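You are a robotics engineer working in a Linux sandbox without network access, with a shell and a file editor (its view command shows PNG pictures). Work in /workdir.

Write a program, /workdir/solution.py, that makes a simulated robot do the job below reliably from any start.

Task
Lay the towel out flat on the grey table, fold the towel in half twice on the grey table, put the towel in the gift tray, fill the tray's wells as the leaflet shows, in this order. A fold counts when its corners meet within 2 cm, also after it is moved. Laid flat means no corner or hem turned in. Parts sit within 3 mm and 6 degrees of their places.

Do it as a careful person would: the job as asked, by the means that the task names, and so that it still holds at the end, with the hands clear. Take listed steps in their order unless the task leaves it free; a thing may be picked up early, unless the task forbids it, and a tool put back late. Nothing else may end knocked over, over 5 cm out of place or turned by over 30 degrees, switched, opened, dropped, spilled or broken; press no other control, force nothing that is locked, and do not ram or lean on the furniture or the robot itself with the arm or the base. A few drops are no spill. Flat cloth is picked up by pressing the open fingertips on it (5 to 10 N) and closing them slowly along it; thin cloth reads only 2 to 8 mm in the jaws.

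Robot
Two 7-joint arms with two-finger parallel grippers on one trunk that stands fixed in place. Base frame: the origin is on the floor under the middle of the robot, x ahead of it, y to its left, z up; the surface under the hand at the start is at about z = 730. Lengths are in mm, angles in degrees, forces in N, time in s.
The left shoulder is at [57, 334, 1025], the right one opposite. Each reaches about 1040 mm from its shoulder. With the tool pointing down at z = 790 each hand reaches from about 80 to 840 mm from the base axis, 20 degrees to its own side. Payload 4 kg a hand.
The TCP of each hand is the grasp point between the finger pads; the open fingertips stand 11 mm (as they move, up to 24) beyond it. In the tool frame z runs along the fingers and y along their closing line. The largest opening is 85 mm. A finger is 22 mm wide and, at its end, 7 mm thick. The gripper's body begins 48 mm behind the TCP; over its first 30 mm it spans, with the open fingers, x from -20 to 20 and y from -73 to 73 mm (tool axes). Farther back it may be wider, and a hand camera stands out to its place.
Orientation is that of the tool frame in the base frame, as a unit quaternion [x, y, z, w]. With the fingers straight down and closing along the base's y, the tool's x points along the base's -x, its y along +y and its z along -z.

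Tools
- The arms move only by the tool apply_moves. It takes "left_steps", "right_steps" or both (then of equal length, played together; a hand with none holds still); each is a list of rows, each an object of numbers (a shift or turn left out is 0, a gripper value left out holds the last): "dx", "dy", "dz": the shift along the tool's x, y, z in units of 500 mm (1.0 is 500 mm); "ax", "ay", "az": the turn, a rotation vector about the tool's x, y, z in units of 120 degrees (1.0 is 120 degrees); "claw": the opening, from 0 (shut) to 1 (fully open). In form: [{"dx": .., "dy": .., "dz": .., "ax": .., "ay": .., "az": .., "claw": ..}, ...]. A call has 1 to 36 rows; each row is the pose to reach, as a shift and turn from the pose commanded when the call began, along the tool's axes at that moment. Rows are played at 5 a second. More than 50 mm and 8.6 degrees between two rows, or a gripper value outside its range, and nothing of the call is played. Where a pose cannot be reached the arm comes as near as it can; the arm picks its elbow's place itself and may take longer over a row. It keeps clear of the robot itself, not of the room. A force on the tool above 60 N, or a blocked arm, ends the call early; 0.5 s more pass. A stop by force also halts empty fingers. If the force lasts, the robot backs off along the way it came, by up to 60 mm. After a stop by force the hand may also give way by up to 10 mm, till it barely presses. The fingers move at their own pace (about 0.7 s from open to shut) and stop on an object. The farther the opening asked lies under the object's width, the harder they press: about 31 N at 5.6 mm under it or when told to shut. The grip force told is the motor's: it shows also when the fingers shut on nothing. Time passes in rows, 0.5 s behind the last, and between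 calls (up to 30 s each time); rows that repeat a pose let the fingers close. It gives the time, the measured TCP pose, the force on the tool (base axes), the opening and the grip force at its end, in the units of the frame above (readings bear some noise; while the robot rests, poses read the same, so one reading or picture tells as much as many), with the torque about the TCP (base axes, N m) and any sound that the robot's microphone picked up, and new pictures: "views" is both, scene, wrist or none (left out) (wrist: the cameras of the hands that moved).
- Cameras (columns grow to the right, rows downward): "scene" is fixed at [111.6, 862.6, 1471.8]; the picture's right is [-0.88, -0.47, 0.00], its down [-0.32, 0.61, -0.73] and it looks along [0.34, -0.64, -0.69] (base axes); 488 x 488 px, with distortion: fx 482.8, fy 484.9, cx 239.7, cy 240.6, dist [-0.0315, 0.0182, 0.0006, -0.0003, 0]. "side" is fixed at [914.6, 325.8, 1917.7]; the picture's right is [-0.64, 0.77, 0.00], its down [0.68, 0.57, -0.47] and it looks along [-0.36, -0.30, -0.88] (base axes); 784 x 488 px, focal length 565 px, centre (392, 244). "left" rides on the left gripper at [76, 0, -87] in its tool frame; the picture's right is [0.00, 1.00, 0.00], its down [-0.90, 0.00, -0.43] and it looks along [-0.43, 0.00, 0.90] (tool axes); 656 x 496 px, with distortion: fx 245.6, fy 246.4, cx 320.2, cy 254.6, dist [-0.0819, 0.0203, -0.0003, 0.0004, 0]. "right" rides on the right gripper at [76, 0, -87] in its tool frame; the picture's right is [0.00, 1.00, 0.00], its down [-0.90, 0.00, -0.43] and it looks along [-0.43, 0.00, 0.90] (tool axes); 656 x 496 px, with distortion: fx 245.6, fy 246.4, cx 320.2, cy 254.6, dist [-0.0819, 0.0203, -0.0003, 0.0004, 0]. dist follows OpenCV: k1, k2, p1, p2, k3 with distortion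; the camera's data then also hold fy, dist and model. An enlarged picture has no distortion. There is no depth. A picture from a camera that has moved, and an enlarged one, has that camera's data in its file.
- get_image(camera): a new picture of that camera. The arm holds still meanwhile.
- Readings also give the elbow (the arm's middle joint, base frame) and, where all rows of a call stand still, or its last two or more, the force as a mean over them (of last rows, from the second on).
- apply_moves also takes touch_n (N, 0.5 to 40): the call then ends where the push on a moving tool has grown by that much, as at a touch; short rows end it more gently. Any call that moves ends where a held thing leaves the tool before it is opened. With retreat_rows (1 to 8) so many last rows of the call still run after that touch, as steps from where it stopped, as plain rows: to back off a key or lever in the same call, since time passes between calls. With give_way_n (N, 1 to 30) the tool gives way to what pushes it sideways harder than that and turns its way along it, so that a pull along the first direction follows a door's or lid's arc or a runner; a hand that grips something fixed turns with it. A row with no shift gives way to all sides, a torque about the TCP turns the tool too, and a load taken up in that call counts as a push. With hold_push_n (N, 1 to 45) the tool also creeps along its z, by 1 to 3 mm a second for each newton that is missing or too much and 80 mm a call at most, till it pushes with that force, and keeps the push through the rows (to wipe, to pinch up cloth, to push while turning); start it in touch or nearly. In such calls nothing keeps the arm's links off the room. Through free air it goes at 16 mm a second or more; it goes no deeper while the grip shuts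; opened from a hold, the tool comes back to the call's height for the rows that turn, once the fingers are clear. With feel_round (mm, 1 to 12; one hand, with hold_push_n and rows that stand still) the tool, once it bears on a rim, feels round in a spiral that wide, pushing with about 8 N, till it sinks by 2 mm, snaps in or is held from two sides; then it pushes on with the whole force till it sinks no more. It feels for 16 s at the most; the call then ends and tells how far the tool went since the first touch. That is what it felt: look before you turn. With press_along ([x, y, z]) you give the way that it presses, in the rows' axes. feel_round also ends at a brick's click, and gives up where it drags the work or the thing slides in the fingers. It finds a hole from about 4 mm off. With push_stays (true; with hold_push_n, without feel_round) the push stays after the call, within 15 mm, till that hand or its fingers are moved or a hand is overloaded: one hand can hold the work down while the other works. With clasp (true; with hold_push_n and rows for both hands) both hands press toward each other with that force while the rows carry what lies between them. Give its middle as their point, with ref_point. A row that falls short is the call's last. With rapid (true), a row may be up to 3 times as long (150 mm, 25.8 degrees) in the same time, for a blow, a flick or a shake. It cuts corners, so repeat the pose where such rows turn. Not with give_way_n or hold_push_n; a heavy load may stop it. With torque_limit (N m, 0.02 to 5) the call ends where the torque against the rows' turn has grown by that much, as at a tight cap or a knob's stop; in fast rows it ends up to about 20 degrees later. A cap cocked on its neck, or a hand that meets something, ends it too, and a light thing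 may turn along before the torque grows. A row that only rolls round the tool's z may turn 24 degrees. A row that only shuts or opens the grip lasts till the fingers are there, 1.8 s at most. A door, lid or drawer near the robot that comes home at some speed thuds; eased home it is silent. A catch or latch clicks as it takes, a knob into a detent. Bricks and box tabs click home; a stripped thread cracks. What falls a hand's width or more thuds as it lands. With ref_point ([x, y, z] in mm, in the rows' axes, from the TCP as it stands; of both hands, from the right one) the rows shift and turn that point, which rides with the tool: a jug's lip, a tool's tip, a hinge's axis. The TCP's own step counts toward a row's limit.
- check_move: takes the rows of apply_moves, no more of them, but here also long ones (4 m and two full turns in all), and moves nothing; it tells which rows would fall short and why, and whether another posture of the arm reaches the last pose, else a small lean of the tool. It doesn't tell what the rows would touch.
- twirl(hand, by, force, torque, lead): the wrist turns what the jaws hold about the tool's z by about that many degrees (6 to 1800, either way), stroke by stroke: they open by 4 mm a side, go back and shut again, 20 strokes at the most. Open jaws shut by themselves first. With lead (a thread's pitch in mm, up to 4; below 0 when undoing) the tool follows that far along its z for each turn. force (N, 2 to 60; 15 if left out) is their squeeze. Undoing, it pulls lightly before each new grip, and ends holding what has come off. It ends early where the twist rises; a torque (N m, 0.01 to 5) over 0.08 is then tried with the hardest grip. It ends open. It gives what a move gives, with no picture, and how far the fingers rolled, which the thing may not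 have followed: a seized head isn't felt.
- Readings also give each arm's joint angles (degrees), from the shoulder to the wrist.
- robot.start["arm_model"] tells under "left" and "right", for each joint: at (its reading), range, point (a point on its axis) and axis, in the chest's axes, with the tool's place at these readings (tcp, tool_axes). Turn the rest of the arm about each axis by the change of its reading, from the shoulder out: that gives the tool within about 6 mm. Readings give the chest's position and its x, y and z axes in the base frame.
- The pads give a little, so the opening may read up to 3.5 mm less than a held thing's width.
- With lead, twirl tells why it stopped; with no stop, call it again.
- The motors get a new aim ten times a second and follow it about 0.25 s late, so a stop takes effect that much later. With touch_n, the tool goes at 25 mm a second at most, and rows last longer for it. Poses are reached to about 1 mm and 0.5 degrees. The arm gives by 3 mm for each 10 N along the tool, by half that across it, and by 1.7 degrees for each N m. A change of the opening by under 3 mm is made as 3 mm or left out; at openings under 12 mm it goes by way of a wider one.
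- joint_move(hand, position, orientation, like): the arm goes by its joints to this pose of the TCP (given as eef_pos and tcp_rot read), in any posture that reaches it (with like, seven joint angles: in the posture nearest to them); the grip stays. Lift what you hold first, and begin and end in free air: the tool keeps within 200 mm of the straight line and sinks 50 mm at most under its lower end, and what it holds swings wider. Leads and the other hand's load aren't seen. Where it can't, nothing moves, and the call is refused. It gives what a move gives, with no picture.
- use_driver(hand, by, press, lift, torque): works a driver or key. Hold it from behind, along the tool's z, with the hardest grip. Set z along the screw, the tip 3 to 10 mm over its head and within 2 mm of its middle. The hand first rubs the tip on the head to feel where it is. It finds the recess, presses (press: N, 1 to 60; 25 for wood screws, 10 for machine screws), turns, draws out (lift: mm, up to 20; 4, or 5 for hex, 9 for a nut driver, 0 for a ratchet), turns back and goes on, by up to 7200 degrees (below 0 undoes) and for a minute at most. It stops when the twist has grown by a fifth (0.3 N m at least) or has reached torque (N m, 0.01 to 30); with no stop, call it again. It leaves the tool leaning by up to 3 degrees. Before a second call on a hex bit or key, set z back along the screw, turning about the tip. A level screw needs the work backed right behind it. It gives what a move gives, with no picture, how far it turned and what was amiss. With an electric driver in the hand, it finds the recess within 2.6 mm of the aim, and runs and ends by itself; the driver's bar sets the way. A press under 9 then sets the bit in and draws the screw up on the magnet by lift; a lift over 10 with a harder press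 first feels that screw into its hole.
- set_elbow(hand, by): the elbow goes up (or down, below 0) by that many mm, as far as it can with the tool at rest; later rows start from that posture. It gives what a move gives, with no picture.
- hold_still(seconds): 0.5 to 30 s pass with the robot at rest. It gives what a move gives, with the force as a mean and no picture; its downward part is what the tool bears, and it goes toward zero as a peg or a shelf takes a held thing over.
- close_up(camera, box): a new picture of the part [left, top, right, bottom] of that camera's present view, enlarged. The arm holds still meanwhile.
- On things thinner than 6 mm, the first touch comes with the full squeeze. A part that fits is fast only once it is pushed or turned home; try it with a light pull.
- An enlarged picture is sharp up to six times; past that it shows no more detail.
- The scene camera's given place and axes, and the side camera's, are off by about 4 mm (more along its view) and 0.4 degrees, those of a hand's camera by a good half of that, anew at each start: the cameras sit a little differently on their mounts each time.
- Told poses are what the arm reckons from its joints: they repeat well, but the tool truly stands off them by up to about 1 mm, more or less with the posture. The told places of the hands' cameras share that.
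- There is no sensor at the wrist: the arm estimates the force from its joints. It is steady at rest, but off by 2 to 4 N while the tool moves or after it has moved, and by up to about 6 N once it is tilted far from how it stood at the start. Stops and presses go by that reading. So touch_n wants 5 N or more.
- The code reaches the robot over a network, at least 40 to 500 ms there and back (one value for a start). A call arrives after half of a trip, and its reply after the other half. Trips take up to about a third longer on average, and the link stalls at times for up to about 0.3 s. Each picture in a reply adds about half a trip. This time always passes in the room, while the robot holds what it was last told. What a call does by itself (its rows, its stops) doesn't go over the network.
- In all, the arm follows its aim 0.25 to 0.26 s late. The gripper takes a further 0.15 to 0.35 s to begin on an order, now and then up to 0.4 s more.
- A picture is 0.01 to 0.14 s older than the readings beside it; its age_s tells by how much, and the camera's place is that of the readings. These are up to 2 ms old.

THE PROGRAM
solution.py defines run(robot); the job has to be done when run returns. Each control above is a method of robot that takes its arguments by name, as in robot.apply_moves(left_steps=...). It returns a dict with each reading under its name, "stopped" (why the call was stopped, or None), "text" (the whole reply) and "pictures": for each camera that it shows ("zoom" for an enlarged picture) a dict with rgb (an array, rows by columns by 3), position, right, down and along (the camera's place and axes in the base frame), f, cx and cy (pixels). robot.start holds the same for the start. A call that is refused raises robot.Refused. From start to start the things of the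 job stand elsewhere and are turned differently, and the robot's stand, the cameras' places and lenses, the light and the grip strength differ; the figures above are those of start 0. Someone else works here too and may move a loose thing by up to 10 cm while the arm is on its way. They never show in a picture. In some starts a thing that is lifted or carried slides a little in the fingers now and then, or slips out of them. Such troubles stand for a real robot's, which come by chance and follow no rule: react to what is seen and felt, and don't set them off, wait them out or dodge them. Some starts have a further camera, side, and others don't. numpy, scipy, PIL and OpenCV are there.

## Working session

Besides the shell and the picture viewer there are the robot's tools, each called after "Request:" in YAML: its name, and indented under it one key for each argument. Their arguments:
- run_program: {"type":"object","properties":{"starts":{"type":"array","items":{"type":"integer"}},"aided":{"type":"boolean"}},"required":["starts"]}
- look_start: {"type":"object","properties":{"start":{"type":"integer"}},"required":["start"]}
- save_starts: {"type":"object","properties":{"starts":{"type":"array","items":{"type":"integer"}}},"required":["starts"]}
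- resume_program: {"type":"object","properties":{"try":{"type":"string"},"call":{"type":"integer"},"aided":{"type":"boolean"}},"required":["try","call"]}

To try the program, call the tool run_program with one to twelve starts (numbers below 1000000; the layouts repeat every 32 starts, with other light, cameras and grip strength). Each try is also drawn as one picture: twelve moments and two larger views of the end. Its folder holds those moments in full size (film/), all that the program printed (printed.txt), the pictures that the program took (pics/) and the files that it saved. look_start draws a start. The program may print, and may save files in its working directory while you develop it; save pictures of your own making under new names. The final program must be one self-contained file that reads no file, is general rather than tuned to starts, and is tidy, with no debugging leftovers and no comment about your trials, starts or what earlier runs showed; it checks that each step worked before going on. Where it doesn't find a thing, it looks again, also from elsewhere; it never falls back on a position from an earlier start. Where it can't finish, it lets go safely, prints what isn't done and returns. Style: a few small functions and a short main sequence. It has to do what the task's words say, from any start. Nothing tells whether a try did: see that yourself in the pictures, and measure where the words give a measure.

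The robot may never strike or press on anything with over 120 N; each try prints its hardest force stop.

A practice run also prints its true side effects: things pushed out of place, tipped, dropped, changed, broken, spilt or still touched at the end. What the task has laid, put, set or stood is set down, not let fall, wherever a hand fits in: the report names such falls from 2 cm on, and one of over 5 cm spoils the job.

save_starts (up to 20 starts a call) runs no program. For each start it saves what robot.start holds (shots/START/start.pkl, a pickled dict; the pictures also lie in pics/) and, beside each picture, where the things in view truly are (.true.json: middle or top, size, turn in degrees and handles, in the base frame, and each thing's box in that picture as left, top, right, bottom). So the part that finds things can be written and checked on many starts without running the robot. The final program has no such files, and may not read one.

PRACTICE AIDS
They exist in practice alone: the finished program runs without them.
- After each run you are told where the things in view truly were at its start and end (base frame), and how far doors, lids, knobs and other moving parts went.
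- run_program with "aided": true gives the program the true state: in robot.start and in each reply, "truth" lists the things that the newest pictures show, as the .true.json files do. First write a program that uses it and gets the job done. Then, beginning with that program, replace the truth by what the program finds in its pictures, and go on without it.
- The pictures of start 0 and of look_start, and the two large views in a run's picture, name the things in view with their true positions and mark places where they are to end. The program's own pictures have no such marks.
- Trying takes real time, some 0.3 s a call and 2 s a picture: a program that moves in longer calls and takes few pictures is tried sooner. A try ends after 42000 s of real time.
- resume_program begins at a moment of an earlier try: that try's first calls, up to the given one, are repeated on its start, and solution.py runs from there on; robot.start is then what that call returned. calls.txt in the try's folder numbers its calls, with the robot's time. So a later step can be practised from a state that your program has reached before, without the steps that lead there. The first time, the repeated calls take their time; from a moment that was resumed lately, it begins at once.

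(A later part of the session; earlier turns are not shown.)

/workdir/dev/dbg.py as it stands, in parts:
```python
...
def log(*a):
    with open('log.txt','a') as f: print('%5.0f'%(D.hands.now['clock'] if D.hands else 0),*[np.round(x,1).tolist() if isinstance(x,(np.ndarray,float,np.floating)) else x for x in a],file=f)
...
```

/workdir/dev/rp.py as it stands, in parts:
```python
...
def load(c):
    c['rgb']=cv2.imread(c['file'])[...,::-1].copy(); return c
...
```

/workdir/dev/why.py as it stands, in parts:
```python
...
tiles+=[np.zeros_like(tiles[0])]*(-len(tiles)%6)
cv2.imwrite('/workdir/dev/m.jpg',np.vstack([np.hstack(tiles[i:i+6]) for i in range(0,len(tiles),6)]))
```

Request:
run_program:
  starts: [210,216,217,218,219,222,200,203,34,74,76,83]
  aided: true

```text
start 210: the program ran to its end; ended at 513 s after 254 calls; force stops 0; side effects: none; picture: runs/159_start210/film.png
truly, at the start (base frame, mm): towel middle [403.0, -114.0, 753.0], its own corners [[364.0, -22.0, 731.0], [364.0, -145.0, 731.0], [377.0, -246.0, 748.0], [490.0, -91.0, 731.0]], 19% lying open; grey table top [515.0, -145.0, 730.0], turned -90.0 degrees; gift tray top [375.0, -449.0, 735.0], turned -90.0 degrees; cedar block middle [251.0, 187.0, 752.0], turned 45.0 degrees; cedar block middle [484.0, 92.0, 752.0], turned -65.0 degrees; soap bar middle [550.0, 121.0, 752.0], turned 113.0 degrees; teal mending spool middle [343.0, 165.0, 753.0], turned 164.0 degrees; yellow mending spool middle [469.0, 266.0, 753.0], turned -75.0 degrees; cream mending spool middle [239.0, 10.0, 753.0], turned -137.0 degrees; gift tray leaflet middle [706.0, -390.0, 863.0], turned -87.0 degrees; gift tray middle [375.0, -475.0, 745.0], turned -90.0 degrees; stretcher middle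 [430.0, -732.0, 747.0], turned 0.0 degrees
truly, at the end (base frame, mm): towel middle [365.0, -454.0, 740.0], its own corners [[278.0, -374.0, 742.0], [273.0, -373.0, 741.0], [273.0, -374.0, 739.0], [274.0, -375.0, 738.0]], 25% lying open; grey table top [515.0, -145.0, 730.0], turned -90.0 degrees; gift tray top [375.0, -449.0, 735.0], turned -90.0 degrees; cedar block middle [401.0, 238.0, 752.0], turned 61.0 degrees; cedar block middle [626.0, 157.0, 752.0], turned -52.0 degrees; soap bar middle [551.0, 262.0, 752.0], turned 129.0 degrees; teal mending spool middle [342.0, 260.0, 753.0], turned -180.0 degrees; yellow mending spool middle [469.0, 266.0, 753.0], turned -75.0 degrees; cream mending spool middle [402.0, 321.0, 753.0], turned -72.0 degrees; gift tray middle [375.0, -475.0, 745.0], turned -90.0 degrees; stretcher middle [430.0, -732.0, 747.0], turned 0.0 degrees; hand wheel middle [250.0, -760.0, 761.0], turned 90.0 degrees; gift tray leaflet middle [706.0, -390.0, 863.0], turned -87.0 degrees; loom beam middle [424.0, -790.0, 743.0], turned -90.0 degrees
Done: the folded towel is in the gift tray and the six wells are filled.

start 216: the program ran to its end; ended at 571 s after 253 calls; force stops 0; side effects: none; picture: runs/159_start216/film.png
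truly, at the start (base frame, mm): towel middle [549.0, -28.0, 752.0], its own corners [[571.0, 80.0, 731.0], [506.0, -35.0, 731.0], [442.0, -136.0, 731.0], [601.0, 15.0, 731.0]], 21% lying open; grey table top [615.0, -45.0, 730.0], turned -90.0 degrees; gift tray top [475.0, -349.0, 735.0], turned -90.0 degrees; cedar block middle [427.0, 353.0, 752.0], turned -21.0 degrees; cedar block middle [449.0, 283.0, 752.0], turned -99.0 degrees; soap bar middle [493.0, 399.0, 752.0], turned 71.0 degrees; teal mending spool middle [659.0, 214.0, 753.0], turned -62.0 degrees; yellow mending spool middle [347.0, 159.0, 753.0], turned 47.0 degrees; cream mending spool middle [474.0, 211.0, 753.0], turned -58.0 degrees; gift tray leaflet middle [769.0, -184.0, 863.0], turned -99.0 degrees; gift tray middle [475.0, -375.0, 745.0], turned -90.0 degrees
truly, at the end (base frame, mm): towel middle [460.0, -355.0, 740.0], its own corners [[366.0, -285.0, 740.0], [383.0, -294.0, 737.0], [366.0, -278.0, 750.0], [368.0, -274.0, 743.0]], 25% lying open; grey table top [615.0, -45.0, 730.0], turned -90.0 degrees; gift tray top [475.0, -349.0, 735.0], turned -90.0 degrees; cedar block middle [427.0, 353.0, 752.0], turned -21.0 degrees; cedar block middle [638.0, 387.0, 752.0], turned -87.0 degrees; soap bar middle [493.0, 399.0, 752.0], turned 71.0 degrees; teal mending spool middle [726.0, 237.0, 753.0], turned -60.0 degrees; yellow mending spool middle [352.0, 388.0, 753.0], turned 89.0 degrees; cream mending spool middle [561.0, 358.0, 753.0], turned -38.0 degrees; gift tray middle [475.0, -375.0, 745.0], turned -90.0 degrees; stretcher middle [530.0, -632.0, 747.0], turned 0.0 degrees; hand wheel middle [350.0, -660.0, 761.0], turned 90.0 degrees; gift tray leaflet middle [769.0,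 -184.0, 863.0], turned -99.0 degrees; loom beam middle [524.0, -690.0, 743.0], turned -90.0 degrees
Done: the folded towel is in the gift tray and the six wells are filled.

start 217: the program ran to its end; ended at 855 s after 356 calls; force stops 0; side effects: none; picture: runs/159_start217/film.png
truly, at the start (base frame, mm): towel middle [522.0, 42.0, 754.0], its own corners [[481.0, 149.0, 744.0], [481.0, 29.0, 731.0], [505.0, -106.0, 731.0], [569.0, 122.0, 731.0]], 21% lying open; grey table top [615.0, -45.0, 730.0], turned -90.0 degrees; gift tray top [475.0, -349.0, 735.0], turned -90.0 degrees; cedar block middle [488.0, 232.0, 752.0], turned 132.0 degrees; cedar block middle [692.0, 320.0, 752.0], turned -126.0 degrees; soap bar middle [520.0, 349.0, 752.0], turned -159.0 degrees; teal mending spool middle [386.0, 241.0, 753.0], turned 133.0 degrees; yellow mending spool middle [543.0, 285.0, 753.0], turned 155.0 degrees; cream mending spool middle [339.0, 166.0, 753.0], turned -167.0 degrees; gift tray middle [475.0, -375.0, 745.0], turned -90.0 degrees; gift tray leaflet middle [784.0, -202.0, 863.0], turned -88.0 degrees
truly, at the end (base frame, mm): towel middle [454.0, -88.0, 741.0], its own corners [[424.0, -183.0, 750.0], [542.0, 61.0, 731.0], [507.0, -124.0, 758.0], [426.0, -43.0, 731.0]], 30% lying open; grey table top [615.0, -45.0, 730.0], turned -90.0 degrees; gift tray top [475.0, -344.0, 735.0], turned -91.0 degrees; cedar block middle [725.0, 242.0, 752.0], turned 137.0 degrees; cedar block middle [725.0, 330.0, 752.0], turned -125.0 degrees; soap bar middle [520.0, 349.0, 752.0], turned -159.0 degrees; teal mending spool middle [438.0, 360.0, 753.0], turned 152.0 degrees; yellow mending spool middle [604.0, 361.0,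 753.0], turned 163.0 degrees; cream mending spool middle [348.0, 359.0, 753.0], turned -132.0 degrees; hand wheel middle [350.0, -660.0, 761.0], turned 90.0 degrees; stretcher middle [530.0, -632.0, 747.0], turned 0.0 degrees; thumb nut middle [350.0, -730.0, 736.0], turned -90.0 degrees; gift tray middle [475.0, -370.0, 745.0], turned -91.0 degrees; loom beam middle [524.0, -690.0, 743.0], turned -90.0 degrees; thumb nut middle [350.0, -790.0, 736.0], turned -90.0 degrees; cross rail middle [530.0, -748.0, 736.0], turned 0.0 degrees
Beginning anew at 560 s: the folds came apart on the way to the tray.
Not done: folding and packing the towel (the towel would not lie flat and fold evenly).

start 218: the program ran to its end; ended at 470 s after 195 calls; force stops 0; side effects: none; picture: runs/159_start218/film.png
truly, at the start (base frame, mm): towel middle [414.0, -1.0, 753.0], its own corners [[404.0, 143.0, 737.0], [375.0, 1.0, 731.0], [326.0, -24.0, 731.0], [517.0, 6.0, 731.0]], 20% lying open; grey table top [565.0, 5.0, 730.0], turned -90.0 degrees; gift tray top [425.0, -299.0, 735.0], turned -90.0 degrees; cedar block middle [479.0, 286.0, 752.0], turned 26.0 degrees; cedar block middle [300.0, 400.0, 752.0], turned 58.0 degrees; soap bar middle [378.0, 249.0, 752.0], turned -126.0 degrees; teal mending spool middle [540.0, 374.0, 753.0], turned 180.0 degrees; yellow mending spool middle [599.0, 299.0, 753.0], turned -43.0 degrees; cream mending spool middle [511.0, 446.0, 753.0], turned 46.0 degrees; gift tray leaflet middle [707.0, -87.0, 863.0], turned -83.0 degrees; gift tray middle [425.0, -325.0, 745.0], turned -90.0 degrees
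truly, at the end (base frame, mm): towel middle [408.0, -293.0, 740.0], its own corners [[324.0, -212.0, 737.0], [331.0, -204.0, 737.0], [320.0, -209.0, 744.0], [323.0, -207.0, 738.0]], 25% lying open; grey table top [565.0, 5.0, 730.0], turned -90.0 degrees; gift tray top [425.0, -299.0, 735.0], turned -90.0 degrees; cedar block middle [437.0, 405.0, 752.0], turned 44.0 degrees; cedar block middle [300.0, 400.0, 752.0], turned 58.0 degrees; soap bar middle [361.0, 452.0, 752.0], turned -90.0 degrees; teal mending spool middle [587.0, 407.0, 753.0], turned -178.0 degrees; yellow mending spool middle [677.0, 302.0, 753.0], turned -41.0 degrees; cream mending spool middle [511.0, 446.0, 753.0], turned 46.0 degrees; gift tray middle [425.0, -325.0, 745.0], turned -90.0 degrees; stretcher middle [480.0, -582.0, 747.0], turned 0.0 degrees; hand wheel middle [300.0, -610.0, 761.0], turned 90.0 degrees; gift tray leaflet middle [707.0, -87.0, 863.0], turned -83.0 degrees; loom beam middle [474.0, -640.0, 743.0], turned -90.0 degrees
Done: the folded towel is in the gift tray and the six wells are filled.

start 219: the program ran to its end; ended at 372 s after 188 calls; force stops 0; side effects: none; picture: runs/159_start219/film.png
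truly, at the start (base frame, mm): towel middle [527.0, 14.0, 755.0], its own corners [[507.0, 94.0, 731.0], [489.0, 9.0, 731.0], [467.0, -109.0, 737.0], [637.0, 31.0, 731.0]], 20% lying open; grey table top [615.0, -45.0, 730.0], turned -90.0 degrees; gift tray top [475.0, -349.0, 735.0], turned -90.0 degrees; cedar block middle [557.0, 341.0, 752.0], turned 139.0 degrees; cedar block middle [354.0, 295.0, 752.0], turned -163.0 degrees; soap bar middle [421.0, 208.0, 752.0], turned -127.0 degrees; teal mending spool middle [631.0, 242.0, 753.0], turned -95.0 degrees; yellow mending spool middle [417.0, 371.0, 753.0], turned -5.0 degrees; cream mending spool middle [823.0, 243.0, 753.0], turned -25.0 degrees; gift tray middle [475.0, -375.0, 745.0], turned -90.0 degrees; gift tray leaflet middle [813.0, -315.0, 863.0], turned -85.0 degrees
truly, at the end (base frame, mm): towel middle [462.0, -364.0, 740.0], its own corners [[368.0, -286.0, 737.0], [370.0, -285.0, 736.0], [368.0, -289.0, 750.0], [368.0, -283.0, 746.0]], 26% lying open; grey table top [615.0, -45.0, 730.0], turned -90.0 degrees; gift tray top [475.0, -349.0, 735.0], turned -90.0 degrees; cedar block middle [557.0, 341.0, 752.0], turned 139.0 degrees; cedar block middle [337.0, 411.0, 752.0], turned -140.0 degrees; soap bar middle [501.0, 399.0, 752.0], turned -100.0 degrees; teal mending spool middle [726.0, 249.0, 753.0], turned -93.0 degrees; yellow mending spool middle [417.0, 371.0, 753.0], turned -5.0 degrees; cream mending spool middle [823.0, 243.0, 753.0], turned -25.0 degrees; gift tray middle [475.0, -375.0, 745.0], turned -90.0 degrees; stretcher middle [530.0, -632.0, 747.0], turned 0.0 degrees; hand wheel middle [350.0, -660.0, 761.0], turned 90.0 degrees; gift tray leaflet middle [813.0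, -315.0, 863.0], turned -85.0 degrees; loom beam middle [524.0, -690.0, 743.0], turned -90.0 degrees
Done: the folded towel is in the gift tray and the six wells are filled.

start 222: the program ran to its end; ended at 596 s after 275 calls; force stops 0; side effects: none; picture: runs/159_start222/film.png
truly, at the start (base frame, mm): towel middle [445.0, 4.0, 753.0], its own corners [[409.0, 100.0, 731.0], [420.0, -21.0, 731.0], [408.0, -119.0, 735.0], [454.0, 58.0, 731.0]], 19% lying open; grey table top [515.0, -95.0, 730.0], turned -90.0 degrees; gift tray top [375.0, -399.0, 735.0], turned -90.0 degrees; cedar block middle [341.0, 152.0, 752.0], turned 7.0 degrees; cedar block middle [535.0, 289.0, 752.0], turned -133.0 degrees; soap bar middle [258.0, 222.0, 752.0], turned 177.0 degrees; teal mending spool middle [291.0, 344.0, 753.0], turned 41.0 degrees; yellow mending spool middle [474.0, 336.0, 753.0], turned 19.0 degrees; cream mending spool middle [629.0, 213.0, 753.0], turned -144.0 degrees; gift tray leaflet middle [685.0, -305.0, 863.0], turned -77.0 degrees; gift tray middle [375.0, -425.0, 745.0], turned -90.0 degrees
truly, at the end (base frame, mm): towel middle [359.0, -380.0, 741.0], its own corners [[293.0, -295.0, 736.0], [293.0, -286.0, 736.0], [291.0, -283.0, 737.0], [297.0, -302.0, 745.0]], 25% lying open; grey table top [515.0, -95.0, 730.0], turned -90.0 degrees; gift tray top [375.0, -393.0, 735.0], turned -91.0 degrees; cedar block middle [371.0, 310.0, 752.0], turned 35.0 degrees; cedar block middle [535.0, 289.0, 752.0], turned -133.0 degrees; soap bar middle [550.0, 368.0, 752.0], turned -151.0 degrees; teal mending spool middle [291.0, 344.0, 753.0], turned 41.0 degrees; yellow mending spool middle [474.0, 336.0, 753.0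], turned 19.0 degrees; cream mending spool middle [629.0, 213.0, 753.0], turned -144.0 degrees; gift tray middle [374.0, -419.0, 745.0], turned -91.0 degrees; stretcher middle [430.0, -682.0, 747.0], turned 0.0 degrees; gift tray leaflet middle [685.0, -305.0, 863.0], turned -77.0 degrees; hand wheel middle [250.0, -710.0, 761.0], turned 90.0 degrees; loom beam middle [424.0, -740.0, 743.0], turned -90.0 degrees
Done: the folded towel is in the gift tray and the six wells are filled.

start 200: the program ran to its end; ended at 594 s after 251 calls; force stops 0; side effects: none; picture: runs/159_start200/film.png
truly, at the start (base frame, mm): towel middle [512.0, -74.0, 753.0], its own corners [[466.0, 21.0, 731.0], [477.0, -107.0, 731.0], [470.0, -168.0, 731.0], [554.0, -23.0, 731.0]], 20% lying open; gift tray top [425.0, -399.0, 735.0], turned -90.0 degrees; cedar block middle [286.0, 85.0, 752.0], turned -86.0 degrees; cedar block middle [644.0, 177.0, 752.0], turned 35.0 degrees; soap bar middle [619.0, 256.0, 752.0], turned 178.0 degrees; teal mending spool middle [498.0, 390.0, 753.0], turned -44.0 degrees; yellow mending spool middle [390.0, 300.0, 753.0], turned -80.0 degrees; cream mending spool middle [566.0, 161.0, 753.0], turned 22.0 degrees; gift tray leaflet middle [739.0, -194.0, 863.0], turned -82.0 degrees; gift tray middle [425.0, -425.0, 745.0], turned -90.0 degrees
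truly, at the end (base frame, mm): towel middle [406.0, -403.0, 740.0], its own corners [[310.0, -331.0, 736.0], [310.0, -329.0, 738.0], [308.0, -327.0, 739.0], [309.0, -333.0, 744.0]], 25% lying open; grey table top [565.0, -95.0, 730.0], turned -90.0 degrees; gift tray top [425.0, -399.0, 735.0], turned -90.0 degrees; cedar block middle [603.0, 362.0, 752.0], turned -36.0 degrees; cedar block middle [677.0, 198.0, 752.0], turned 33.0 degrees; soap bar middle [661.0, 308.0, 752.0], turned -170.0 degrees; teal mending spool middle [498.0, 390.0, 753.0], turned -44.0 degrees; yellow mending spool middle [390.0, 300.0, 753.0], turned -80.0 degrees; cream mending spool middle [542.0, 303.0, 753.0], turned 37.0 degrees; gift tray middle [425.0, -425.0, 745.0], turned -90.0 degrees; stretcher middle [480.0, -682.0, 747.0], turned 0.0 degrees; hand wheel middle [300.0, -710.0, 761.0], turned 90.0 degrees; loom beam middle [474.0, -740.0, 743.0], turned -90.0 degrees; gift tray leaflet middle [739.0, -194.0, 863.0], turned -82.0 degrees
Done: the folded towel is in the gift tray and the six wells are filled.

start 203: the program ran to its end; ended at 877 s after 413 calls; force stops 0; side effects: none; picture: runs/159_start203/film.png
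truly, at the start (base frame, mm): towel middle [471.0, 316.0, 756.0], its own corners [[419.0, 425.0, 735.0], [435.0, 302.0, 731.0], [428.0, 191.0, 733.0], [506.0, 394.0, 736.0]], 20% lying open; grey table top [565.0, 305.0, 730.0], turned -90.0 degrees; gift tray top [425.0, 1.0, 735.0], turned -90.0 degrees; cedar block middle [458.0, 727.0, 752.0], turned -41.0 degrees; cedar block middle [310.0, 525.0, 752.0], turned -30.0 degrees; soap bar middle [491.0, 544.0, 752.0], turned -54.0 degrees; teal mending spool middle [300.0, 594.0, 753.0], turned 26.0 degrees; yellow mending spool middle [681.0, 698.0, 753.0], turned -70.0 degrees; cream mending spool middle [394.0, 652.0, 753.0], turned 168.0 degrees; gift tray middle [425.0, -25.0, 745.0], turned -90.0 degrees; gift tray leaflet middle [707.0, 217.0, 863.0], turned -86.0 degrees; stretcher middle [480.0, -282.0, 747.0], turned 0.0 degrees; hand wheel middle [300.0, -310.0, 761.0], turned 90.0 degrees
truly, at the end (base frame, mm): towel middle [513.0, 345.0, 740.0], its own corners [[422.0, 186.0, 736.0], [473.0, 516.0, 734.0], [396.0, 436.0, 731.0], [488.0, 194.0, 734.0]], 40% lying open; grey table top [565.0, 305.0, 730.0], turned -90.0 degrees; gift tray top [427.0, 1.0, 735.0], turned -91.0 degrees; cedar block middle [458.0, 727.0, 752.0], turned -41.0 degrees; cedar block middle [541.0, 709.0, 752.0], turned -28.0 degrees; soap bar middle [675.0, 587.0, 752.0], turned -57.0 degrees; teal mending spool middle [285.0, 708.0, 753.0], turned 37.0 degrees; yellow mending spool middle [681.0, 698.0, 753.0], turned -70.0 degrees; cream mending spool middle [375.0, 707.0, 753.0], turned 175.0 degrees; gift tray middle [427.0, -25.0, 745.0], turned -91.0 degrees; stretcher middle [480.0, -282.0, 747.0], turned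 0.0 degrees; hand wheel middle [300.0, -310.0, 761.0], turned 90.0 degrees; gift tray leaflet middle [707.0, 217.0, 863.0], turned -86.0 degrees; loom beam middle [474.0, -340.0, 743.0], turned -90.0 degrees
Beginning anew at 678 s: the folds came apart on the way to the tray.
Not done: folding and packing the towel (the towel would not lie flat and fold evenly).

start 34: the program ran to its end; ended at 898 s after 383 calls; force stops 0; side effects: none; picture: runs/159_start34/film.png
truly, at the start (base frame, mm): towel middle [548.0, 311.0, 758.0], its own corners [[507.0, 412.0, 740.0], [512.0, 295.0, 731.0], [506.0, 214.0, 732.0], [636.0, 366.0, 735.0]], 18% lying open; grey table top [665.0, 205.0, 730.0], turned -90.0 degrees; gift tray top [525.0, -99.0, 735.0], turned -90.0 degrees; cedar block middle [736.0, 401.0, 752.0], turned -174.0 degrees; cedar block middle [609.0, 543.0, 752.0], turned 125.0 degrees; soap bar middle [431.0, 669.0, 752.0], turned -126.0 degrees; teal mending spool middle [667.0, 510.0, 753.0], turned 28.0 degrees; yellow mending spool middle [651.0, 598.0, 753.0], turned 160.0 degrees; cream mending spool middle [449.0, 567.0, 753.0], turned 78.0 degrees; gift tray middle [525.0, -125.0, 745.0], turned -90.0 degrees
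truly, at the end (base frame, mm): towel middle [517.0, 238.0, 732.0], its own corners [[657.0, 446.0, 731.0], [647.0, 44.0, 731.0], [384.0, 32.0, 732.0], [363.0, 433.0, 734.0]], 93% lying open; grey table top [665.0, 205.0, 730.0], turned -90.0 degrees; gift tray top [525.0, -99.0, 735.0], turned -90.0 degrees; cedar block middle [625.0, 680.0, 752.0], turned -149.0 degrees; cedar block middle [384.0, 605.0, 752.0], turned 143.0 degrees; soap bar middle [431.0, 669.0, 752.0], turned -126.0 degrees; teal mending spool middle [565.0, 620.0, 753.0], turned 40.0 degrees; yellow mending spool middle [651.0, 598.0, 753.0], turned 160.0 degrees; cream mending spool middle [475.0, 605.0, 753.0], turned 81.0 degrees; hand wheel middle [400.0, -410.0, 761.0], turned 90.0 degrees; thumb nut middle [400.0, -480.0, 736.0], turned -90.0 degrees; stretcher middle [580.0, -382.0, 747.0], turned 0.0 degrees; thumb nut middle [400.0, -540.0, 736.0], turned -90.0 degrees; gift tray middle [525.0, -125.0, 745.0], turned -90.0 degrees; loom beam middle [574.0, -440.0, 743.0], turned -90.0 degrees; heddle block middle [400.0, -600.0, 762.0], turned -90.0 degrees
Beginning anew at 353 s: the second fold came out askew.
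Beginning anew at 808 s: the first fold came out uneven.
Not done: folding and packing the towel (the towel would not lie flat and fold evenly).

start 74: the program ran to its end; ended at 410 s after 195 calls; force stops 0; side effects: none; picture: runs/159_start74/film.png
truly, at the start (base frame, mm): towel middle [529.0, -1.0, 752.0], its own corners [[543.0, 108.0, 731.0], [473.0, 2.0, 731.0], [445.0, -109.0, 752.0], [581.0, 41.0, 731.0]], 19% lying open; grey table top [615.0, -45.0, 730.0], turned -90.0 degrees; gift tray top [475.0, -349.0, 735.0], turned -90.0 degrees; cedar block middle [582.0, 382.0, 752.0], turned 70.0 degrees; cedar block middle [477.0, 401.0, 752.0], turned -97.0 degrees; soap bar middle [672.0, 275.0, 752.0], turned -9.0 degrees; teal mending spool middle [544.0, 319.0, 753.0], turned 126.0 degrees; yellow mending spool middle [595.0, 210.0, 753.0], turned 148.0 degrees; cream mending spool middle [443.0, 236.0, 753.0], turned -51.0 degrees; gift tray leaflet middle [753.0, -226.0, 863.0], turned -95.0 degrees; gift tray middle [475.0, -375.0, 745.0], turned -90.0 degrees
truly, at the end (base frame, mm): towel middle [459.0, -361.0, 739.0], its own corners [[357.0, -292.0, 738.0], [357.0, -294.0, 736.0], [361.0, -298.0, 746.0], [362.0, -291.0, 742.0]], 25% lying open; grey table top [615.0, -45.0, 730.0], turned -90.0 degrees; gift tray top [475.0, -349.0, 735.0], turned -90.0 degrees; cedar block middle [582.0, 382.0, 752.0], turned 70.0 degrees; cedar block middle [477.0, 401.0, 752.0], turned -97.0 degrees; soap bar middle [744.0, 403.0, 752.0], turned 1.0 degrees; teal mending spool middle [742.0, 315.0, 753.0], turned 126.0 degrees; yellow mending spool middle [667.0, 360.0, 753.0], turned 163.0 degrees; cream mending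 spool middle [397.0, 360.0, 753.0], turned -33.0 degrees; gift tray middle [475.0, -375.0, 745.0], turned -90.0 degrees; gift tray leaflet middle [753.0, -226.0, 863.0], turned -95.0 degrees; stretcher middle [530.0, -632.0, 747.0], turned 0.0 degrees; hand wheel middle [350.0, -660.0, 761.0], turned 90.0 degrees; loom beam middle [524.0, -690.0, 743.0], turned -90.0 degrees
Done: the folded towel is in the gift tray and the six wells are filled.

start 76: the program ran to its end; ended at 661 s after 292 calls; force stops 0; side effects: none; picture: runs/159_start76/film.png
truly, at the start (base frame, mm): towel middle [399.0, -152.0, 751.0], its own corners [[354.0, -34.0, 731.0], [392.0, -148.0, 733.0], [337.0, -254.0, 736.0], [493.0, -93.0, 731.0]], 23% lying open; grey table top [515.0, -145.0, 730.0], turned -90.0 degrees; gift tray top [375.0, -449.0, 735.0], turned -90.0 degrees; cedar block middle [535.0, 218.0, 752.0], turned -171.0 degrees; cedar block middle [334.0, 240.0, 752.0], turned 19.0 degrees; soap bar middle [699.0, 83.0, 752.0], turned 82.0 degrees; teal mending spool middle [238.0, 108.0, 753.0], turned 129.0 degrees; yellow mending spool middle [597.0, 104.0, 753.0], turned 122.0 degrees; cream mending spool middle [407.0, 266.0, 753.0], turned -132.0 degrees; gift tray leaflet middle [684.0, -277.0, 863.0], turned -99.0 degrees; gift tray middle [375.0, -475.0, 745.0], turned -90.0 degrees
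truly, at the end (base frame, mm): towel middle [364.0, -444.0, 740.0], its own corners [[276.0, -359.0, 736.0], [277.0, -359.0, 738.0], [281.0, -356.0, 744.0], [282.0, -360.0, 747.0]], 25% lying open; grey table top [515.0, -145.0, 730.0], turned -90.0 degrees; gift tray top [375.0, -447.0, 735.0], turned -90.0 degrees; cedar block middle [551.0, 263.0, 752.0], turned -168.0 degrees; cedar block middle [334.0, 240.0, 752.0], turned 19.0 degrees; soap bar middle [699.0, 83.0, 752.0], turned 82.0 degrees; teal mending spool middle [475.0, 308.0, 753.0], turned 177.0 degrees; yellow mending spool middle [626.0, 144.0, 753.0], turned 126.0 degrees; cream mending spool middle [407.0, 266.0, 753.0], turned -132.0 degrees; gift tray middle [375.0, -473.0, 745.0], turned -90.0 degrees; stretcher middle [430.0, -732.0, 747.0], turned 0.0 degrees; hand wheel middle [250.0, -760.0, 761.0], turned 90.0 degrees; gift tray leaflet middle [684.0, -277.0, 863.0], turned -99.0 degrees; loom beam middle [424.0, -790.0, 743.0], turned -90.0 degrees
Beginning anew at 183 s: the first fold came out uneven.
Done: the folded towel is in the gift tray and the six wells are filled.

start 83: the program ran to its end; ended at 411 s after 183 calls; force stops 0; side effects: none; picture: runs/159_start83/film.png
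truly, at the start (base frame, mm): towel middle [655.0, 48.0, 754.0], its own corners [[632.0, 175.0, 731.0], [611.0, 33.0, 731.0], [566.0, -81.0, 736.0], [753.0, 91.0, 749.0]], 21% lying open; grey table top [715.0, 55.0, 730.0], turned -90.0 degrees; gift tray top [575.0, -249.0, 735.0], turned -90.0 degrees; cedar block middle [525.0, 372.0, 752.0], turned -154.0 degrees; cedar block middle [676.0, 504.0, 752.0], turned -70.0 degrees; soap bar middle [816.0, 382.0, 752.0], turned -81.0 degrees; teal mending spool middle [702.0, 414.0, 753.0], turned 175.0 degrees; yellow mending spool middle [493.0, 306.0, 753.0], turned -145.0 degrees; cream mending spool middle [536.0, 515.0, 753.0], turned -84.0 degrees; gift tray middle [575.0, -275.0, 745.0], turned -90.0 degrees
truly, at the end (base frame, mm): towel middle [564.0, -259.0, 741.0], its own corners [[469.0, -191.0, 737.0], [480.0, -171.0, 742.0], [475.0, -178.0, 740.0], [472.0, -185.0, 736.0]], 25% lying open; grey table top [715.0, 55.0, 730.0], turned -90.0 degrees; gift tray top [575.0, -249.0, 735.0], turned -90.0 degrees; cedar block middle [604.0, 455.0, 752.0], turned -146.0 degrees; cedar block middle [676.0, 504.0, 752.0], turned -70.0 degrees; soap bar middle [816.0, 382.0, 752.0], turned -81.0 degrees; teal mending spool middle [739.0, 455.0, 753.0], turned 178.0 degrees; yellow mending spool middle [469.0, 456.0, 753.0], turned -125.0 degrees; cream mending spool middle [536.0, 515.0, 753.0], turned -84.0 degrees; gift tray middle [575.0, -275.0, 745.0], turned -90.0 degrees; stretcher middle [630.0, -532.0, 747.0], turned 0.0 degrees; hand wheel middle [450.0, -560.0, 761.0], turned 90.0 degrees; gift tray leaflet middle [883.0, -94.0, 863.0], turned -77.0 degrees; loom beam middle [624.0, -590.0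, 743.0], turned -90.0 degrees
Done: the folded towel is in the gift tray and the six wells are filled.
```

```bash
cd /workdir; cat > dev/fl2.py <<'E'
import re,glob,sys
for f in sorted(sum([glob.glob('runs/%s*/log.txt'%r) for r in sys.argv[1:]],[])):
    o=[]
    for l in open(f):
        t=l[5:].strip()
        if t.startswith('views') and 'true' in t: o.append('s='+t.split()[-1])
        elif t.startswith('short'):
            m=re.match(r'short s\d+ (\d) (\S+) true (.*)',t); mx=re.search(r'max (\d+)',t)
            if m: o.append(m.group(2)+('[%s]'%mx.group(1) if mx else ''))
        elif t.startswith('regrip'): o.append('RG'+''.join(t.split()[1:]))
        elif t.startswith('C over'): o.append('|F2')
        elif t.startswith('even'): o.append('=> '+t.split()[-1]+' |')
        elif t.startswith(('crimp','smooth','out_of','in tray')): o.append({'c':'cr','s':'sm','o':'OUT\n    ','i':''}[t[0]])
        elif t.startswith('drawn'): o.append('\n   %s F1'%l[:5].strip())
    print(f[14:-8],' '.join(o))
E
python3 dev/fl2.py 159
```

```text
200 
   337 F1 s=-0.5 0/0 2/2 RG28l8.4 |F2 20/20[19] 17/18[18] 14/16[17] 14/14[16] cr 14/16[17] 11/14[13] => #216 | 16/14[14] 6/9[8] => #247 | 
203 
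   473 F1 s=10.5 2/1 11/10 s=-6.5 2/1 0/1 |F2 24/23[26] 18/19[22] 16/19[21] 16/18[19] cr 14/19[18] 12/18[18] => #304 |  OUT
    
210 
   294 F1 s=11.0 10/10 2/1 s=11.5 0/12 2/1 s=9.0 0/10 1/0 |F2 18/17[12] 10/12[11] cr 6/10[7] => #227 | 5/6[5] => #250 | 
216 sm sm sm 
   399 F1 s=6.5 1/2 0/2 |F2 12/9[27] cr 10/10[29] => #219 | 22/18[25] 10/10[26] => #249 | 
217 
   282 F1 s=9.0 10/9 2/1 |F2 18/18[24] 15/14[21] 14/14[22] 12/12[18] cr 13/13[18] => #187 | 31/26[29] 26/28[30] 26/28[40] => #224 |  OUT
    
218 
   258 F1 s=3.5 5/6 0/2 |F2 6/8[11] cr 3/4[9] => #154 | 24/20[24] 14/16[17] 8/14[13] => #191 | 
219 
   212 F1 s=-0.5 2/2 2/2 |F2 12/13[14] cr 11/10[13] => #154 | 19/16[18] 9/9[14] => #184 | 
222 sm sm 
   295 F1 s=-7.0 0/0 5/6 s=-5.5 0/0 3/4 |F2 32/19[34] sm 28/18[34] 18/12[31] sm 16/12[28] cr 18/10[25] sm 15/14[26] 18/13[26] => #221 | 43/34[43] sm 43/32[43] 19/17[23] 17/15[20] 9/12[21] => #271 | 
34 
   271 F1 s=4.5 6/5 0/2 |F2 sm sm 
   792 F1 s=30.5 sm
74 
   241 F1 s=6.5 10/8 0/4 |F2 15/16[15] 12/14[12] cr 9/13[11] => #168 | 10/12[11] => #191 | 
76 
   170 F1 s=-25.5 
   480 F1 s=0.0 0/1 2/3 |F2 17/18[15] 12/12[15] cr 10/12[13] => #257 | 20/19[15] 12/12[12] => #288 | 
83 
   229 F1 s=-1.5 0/1 4/3 |F2 11/10[12] cr 8/6[11] => #149 | 31/26[30] 1/12[23] => #179 | 
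```

```bash
cd /workdir; for s in 216 83 217 218 203; do echo == $s; awk '/C over/{p=1} p' runs/159_start$s/log.txt | grep -v "^ *[0-9]* tray" | cut -c1-112 | awk -v s=$s 'NR<=2 || /even|towel|pinch|STOP|SHORT/ || prev~/towel|crimp/ {print} {prev=$0}' | head -12; done
```

```text
== 216
  443   C over 378,122,15 393,113,5 390,85,12 383,85,21 w 3.6 3.6
  484 s26_towel #211 share 0.26 sides [214, 149, 204, 152] blunt 2 open 0.26 -2,8 -2,3 -6,0 10,-11 max 27
  487   short s27 3 12/9 true 1,3,18 0,8,14 -3,11,5 12,23,2 max 27
  501   short s28 3 10/10 true 4,1,15 1,8,11 0,11,3 14,24,2 max 29
  501   even 10.5 #219
  509 s29_towel #225 share 0.26 sides [215, 148, 202, 152] blunt 3 open 0.26 -2,10 -4,3 -6,0 10,-13 max 29
  525   pinch l(394,46) lean 0 w 10.4 F 5 r(574,53) lean 0 w 6.4 F 6
  550 s30_towel #240 share 0.26 sides [209, 150, 206, 133] blunt 3 open 0.26 -2,6 -8,-4 -4,2 14,-4 max 25
  552   short s31 3 22/18 true 5,9,25 0,19,14 3,12,13 21,17,8 max 25
  566   even 9.5 #249
  569 s33_towel #251 share 0.26 sides [213, 163, 202, 139] blunt 3 open 0.25 -5,5 -3,9 -5,-2 12,-11 max 26
  569   in tray True
== 83
  273   C over 478,227,7 483,228,7 479,182,18 479,182,31 w 4.4 5.6
  320 s17_towel #141 share 0.26 sides [216, 149, 209, 148] blunt 6 open 0.26 1,2 -1,-5 3,-3 -2,6 max 12
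  324   short s18 3 11/10 true -1,7,12 -2,14,6 1,12,5 -4,3,1 max 12
  338   short s19 3 8/6 true 0,5,9 -2,14,4 2,12,4 -2,3,1 max 11
  338   even 7.5 #149
  347 s20_towel #155 share 0.26 sides [216, 148, 207, 147] blunt 6 open 0.26 0,4 -2,-6 3,-4 -2,6 max 11
  364   pinch l(487,148) lean 13 w 8.0 F 8 r(670,138) lean 13 w 6.0 F 3
  389 s21_towel #170 share 0.25 sides [204, 126, 191, 149] blunt 1 open 0.25 10,18 -2,-5 -4,-6 -4,-8 max 30
  392   short s22 3 31/26 true 5,3,15 -3,27,15 -5,28,8 -5,30,7 max 30
  406   even 4.0 #179
  409 s24_towel #181 share 0.25 sides [207, 133, 203, 146] blunt 9 open 0.25 6,10 1,3 -5,-10 -2,-4 max 23
  409   in tray True
== 217
  327   C over 382,135,6 387,127,7 383,92,14 386,92,44 w 3.0 3.0
  371 s19_towel #159 share 0.27 sides [210, 149, 209, 155] blunt 6 open 0.26 -2,-10 0,7 2,-3 -2,6 max 24
  374   short s20 3 18/18 true 3,15,20 5,-1,4 7,8,1 3,0,1 max 24
  431   short s24 3 13/13 true 4,9,18 6,-1,4 4,0,2 7,10,1 max 18
  431   even 13.0 #187
  441 s25_towel #193 share 0.27 sides [211, 148, 209, 153] blunt 5 open 0.27 -1,-4 1,6 -1,4 2,-6 max 18
  458   pinch l(387,40) lean 0 w 6.1 F 6 r(567,36) lean 0 w 7.2 F 5
  485 s26_towel #208 share 0.24 sides [201, 128, 191, 151] blunt 7 open 0.25 -4,-12 9,14 -1,-2 -3,-2 max 29
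  488   short s27 3 31/26 true -1,30,20 9,3,14 0,19,9 -1,20,7 max 29
  518   even 25.5 #224
  522 s30_towel #226 share 0.25 sides [209, 119, 208, 122] blunt 1 open 0.25 -5,-12 0,0 -3,2 7,10 max 40
  534   pinch r(387,-264) lean 0 w 2.7 F 3
== 218
  306   C over 334,174,3 335,170,1 336,130,11 341,131,51 w 4.0 4.0
  353 s18_towel #146 share 0.27 sides [210, 148, 211, 150] blunt 6 open 0.27 -4,0 0,6 1,-1 2,-5 max 11
  357   short s19 3 6/8 true -1,0,10 2,-6,4 3,0,2 4,4,1 max 11
  376   short s20 3 3/4 true -1,-2,7 3,-6,4 3,-1,2 4,2,1 max 9
  376   even 3.0 #154
  386 s21_towel #160 share 0.26 sides [210, 149, 212, 149] blunt 8 open 0.26 -4,0 1,4 1,0 2,-4 max 9
  403   pinch l(345,80) lean 0 w 6.8 F 8 r(525,83) lean 0 w 6.8 F 6
  431 s22_towel #175 share 0.26 sides [206, 145, 205, 140] blunt 12 open 0.26 -6,-9 8,10 -2,-1 0,-1 max 24
  434   short s23 3 24/20 true -2,20,13 10,0,10 1,11,9 2,11,7 max 24
  463   even 8.5 #191
  466 s26_towel #193 share 0.25 sides [208, 138, 209, 126] blunt 2 open 0.25 -4,-1 -2,1 6,4 0,-4 max 13
  466   in tray True
== 203
  540   C over 322,410,25 322,411,23 330,464,7 331,465,8 w 4.3 7.2
  580 s30_towel #269 share 0.27 sides [212, 146, 216, 156] blunt 10 open 0.27 -6,-3 -6,-14 6,8 6,9 max 26
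  583   short s31 3 24/23 true 0,7,15 1,17,5 9,-6,5 9,-7,4 max 26
  632   short s35 3 14/19 true 5,-3,13 4,7,5 12,-7,4 12,-7,2 max 18
  645   even 12.0 #304
  652 s37_towel #310 share 0.27 sides [210, 146, 217, 152] blunt 3 open 0.27 -3,3 -6,-10 5,4 5,4 max 18
  659   SHORT l [484, 330, 766, 160, 1, 3] at [484, 330, 765, 161] r [312, 392, 766, -20, 1, 3] at [311, 389, 78
  661   SHORT l [484, 420, 805, 161, 1, 2] at [484, 329, 806, 160] r [311, 299, 829, -20, 2, 5] at [310, 388, 81
  663   SHORT l [484, 330, 766, 160, 1, 3] at [484, 330, 765, 160] r [312, 392, 766, -20, 1, 3] at [312, 389, 79
  663   pinch l(495,361) lean 0 w 68.4 F 0 r(323,423) lean 0 w 68.4 F -1
  683 s40_towel #326 share 0.27 sides [209, 146, 217, 151] blunt 3 open 0.27 -3,3 -6,-10 5,4 5,4 max 18
  683   hem 0.00 span 258
```

```bash
cd /workdir; cat > dev/mo.py <<'E'
import sys,glob,pickle,cv2,numpy as np
# mo.py RUN:n,n,n ... one row per argument
rows=[]
for a in sys.argv[1:]:
    run,ns=a.split(':'); ims=[]
    for n in ns.split(','):
        f=glob.glob('runs/%s/s%02d_*.pkl'%(run.replace('_','_start'),int(n)))[0]; im=pickle.load(open(f,'rb'))['cam']['rgb'][...,::-1]
        im=cv2.resize(im,(320,240),interpolation=cv2.INTER_AREA); cv2.putText(im,run[4:]+':'+n,(4,18),0,.6,(0,0,255),2); ims.append(im)
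    rows.append(ims)
w=max(map(len,rows)); cv2.imwrite('dev/m.jpg',np.vstack([np.hstack(r+[0*r[0]]*(w-len(r))) for r in rows]))
E
for s in 216 83 217 203 222 34; do echo $s $(ls runs/159_start$s/ | grep pkl | grep -v parts | sed 's/.pkl//; s/_towel/t/; s/_short/s/; s/^s//' | tail -16); done
```

```text
216 18t 19t 20t 21t 22t 23t 24s 25s 26t 27s 28s 29t 30t 31s 32s 33t
83 09t 10t 11t 12t 13t 14t 15s 16s 17t 18s 19s 20t 21t 22s 23s 24t
217 22s 23s 24s 25t 26t 27s 28s 29s 30t 31t 32t 33t 34t 35t 36t 37t
203 30t 31s 32s 33s 34s 35s 36s 37t 38t 39t 40t 41t 42t 43t 44t 45t
222 25t 26s 27s 28s 29s 30s 31s 32s 33t 34t 35s 36s 37s 38s 39s 40t
34 30t 31t 32t 33t 34t 35t 36t 37t 38t 39t 40t 41t 42t 43t 44t 45t
```

```bash
cd /workdir; python3 dev/mo.py 159_216:24,25,27,30,32 159_83:19,21,22,23,24 159_217:24,26,27,29,30 159_218:20,22,23,25,26; grep -B8 -A3 "C over" runs/159_start34/log.txt | cut -c1-120; grep -A3 "drawn" runs/159_start{216,76}/log.txt | cut -c19-130; grep -h "SHORT" runs/159_start203/log.txt | head -1 | cut -c100-400
```

```text
  234 s13_towel #120 share 1.04 sides [300, 413, 302, 418] blunt 3 open 0.99 
  244 views #124 [299, 412, 300, 418] open 0.99  
  254   pinch l(638,297) lean 0 w 2.7 F 5 r(367,277) lean 0 w 2.7 F 4
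  271   drawn True 2.7 2.7
  287 views #137 [210, 302, 208, 304] open 0.50 0,2 -2,-7 true 4.5
  291   short s18 0 6/5 true -7,3,3 -9,-3,1
  293   short s19 3 0/2 true -9,2,8 -9,4,5
  308   pinch l(618,101) lean 0 w 6.0 F 4 r(439,104) lean 0 w 8.4 F 6
  312   C over 426,356,7 425,353,4 493,187,6 432,307,37 w 4.5 7.5
  353 s20_towel #164 share 0.26 sides [213, 148, 207, 151] blunt 1 open 0.27 63,-101 -19,33 -22,35 -22,33 max 160
  367 s21_towel #171 share 0.26 sides [212, 148, 206, 150] blunt 1 open 0.27 63,-101 -19,33 -22,35 -22,33 max 160
  367   hem 0.00 span 257
log.txt:  399   drawn True 2.3 2.3
log.txt-  416 views #184 [210, 298, 205, 296] open 0.51 -16,13 1,0 true 6.5
log.txt-  420   short s24 0 1/2 true -8,-1,2 -7,-1,1
log.txt-  422   short s25 3 0/2 true -11,2,9 4,15,3

og.txt:  170   drawn True 2.8 2.8
og.txt-  183 views #92 [205, 299, 216, 316] open 0.52 -21,-32 -19,19 true -25.5
og.txt-  189 s14_towel #95 share 0.53 sides [202, 301, 215, 316] blunt 22 open 0.52 -21,-32 -19,19
og.txt-  189   hem 0.00 span 361

og.txt:  480   drawn True 2.8 2.4
og.txt-  493 views #215 [209, 297, 208, 299] open 0.50 1,2 7,2 true 0.0
og.txt-  497   short s30 0 0/1 true -5,-2,6 1,0,4
og.txt-  500   short s31 3 2/3 true 0,1,2 0,0,1
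[311, 389, 789, -20]  row 24 (row 24: joint 4 at its end (1 is at the shoulder); short by 24.0 mm and 3.0 degrees) left joints allow a turn about the tool's z of: [220.0, -230.0] right joints allow a turn about the tool's
```

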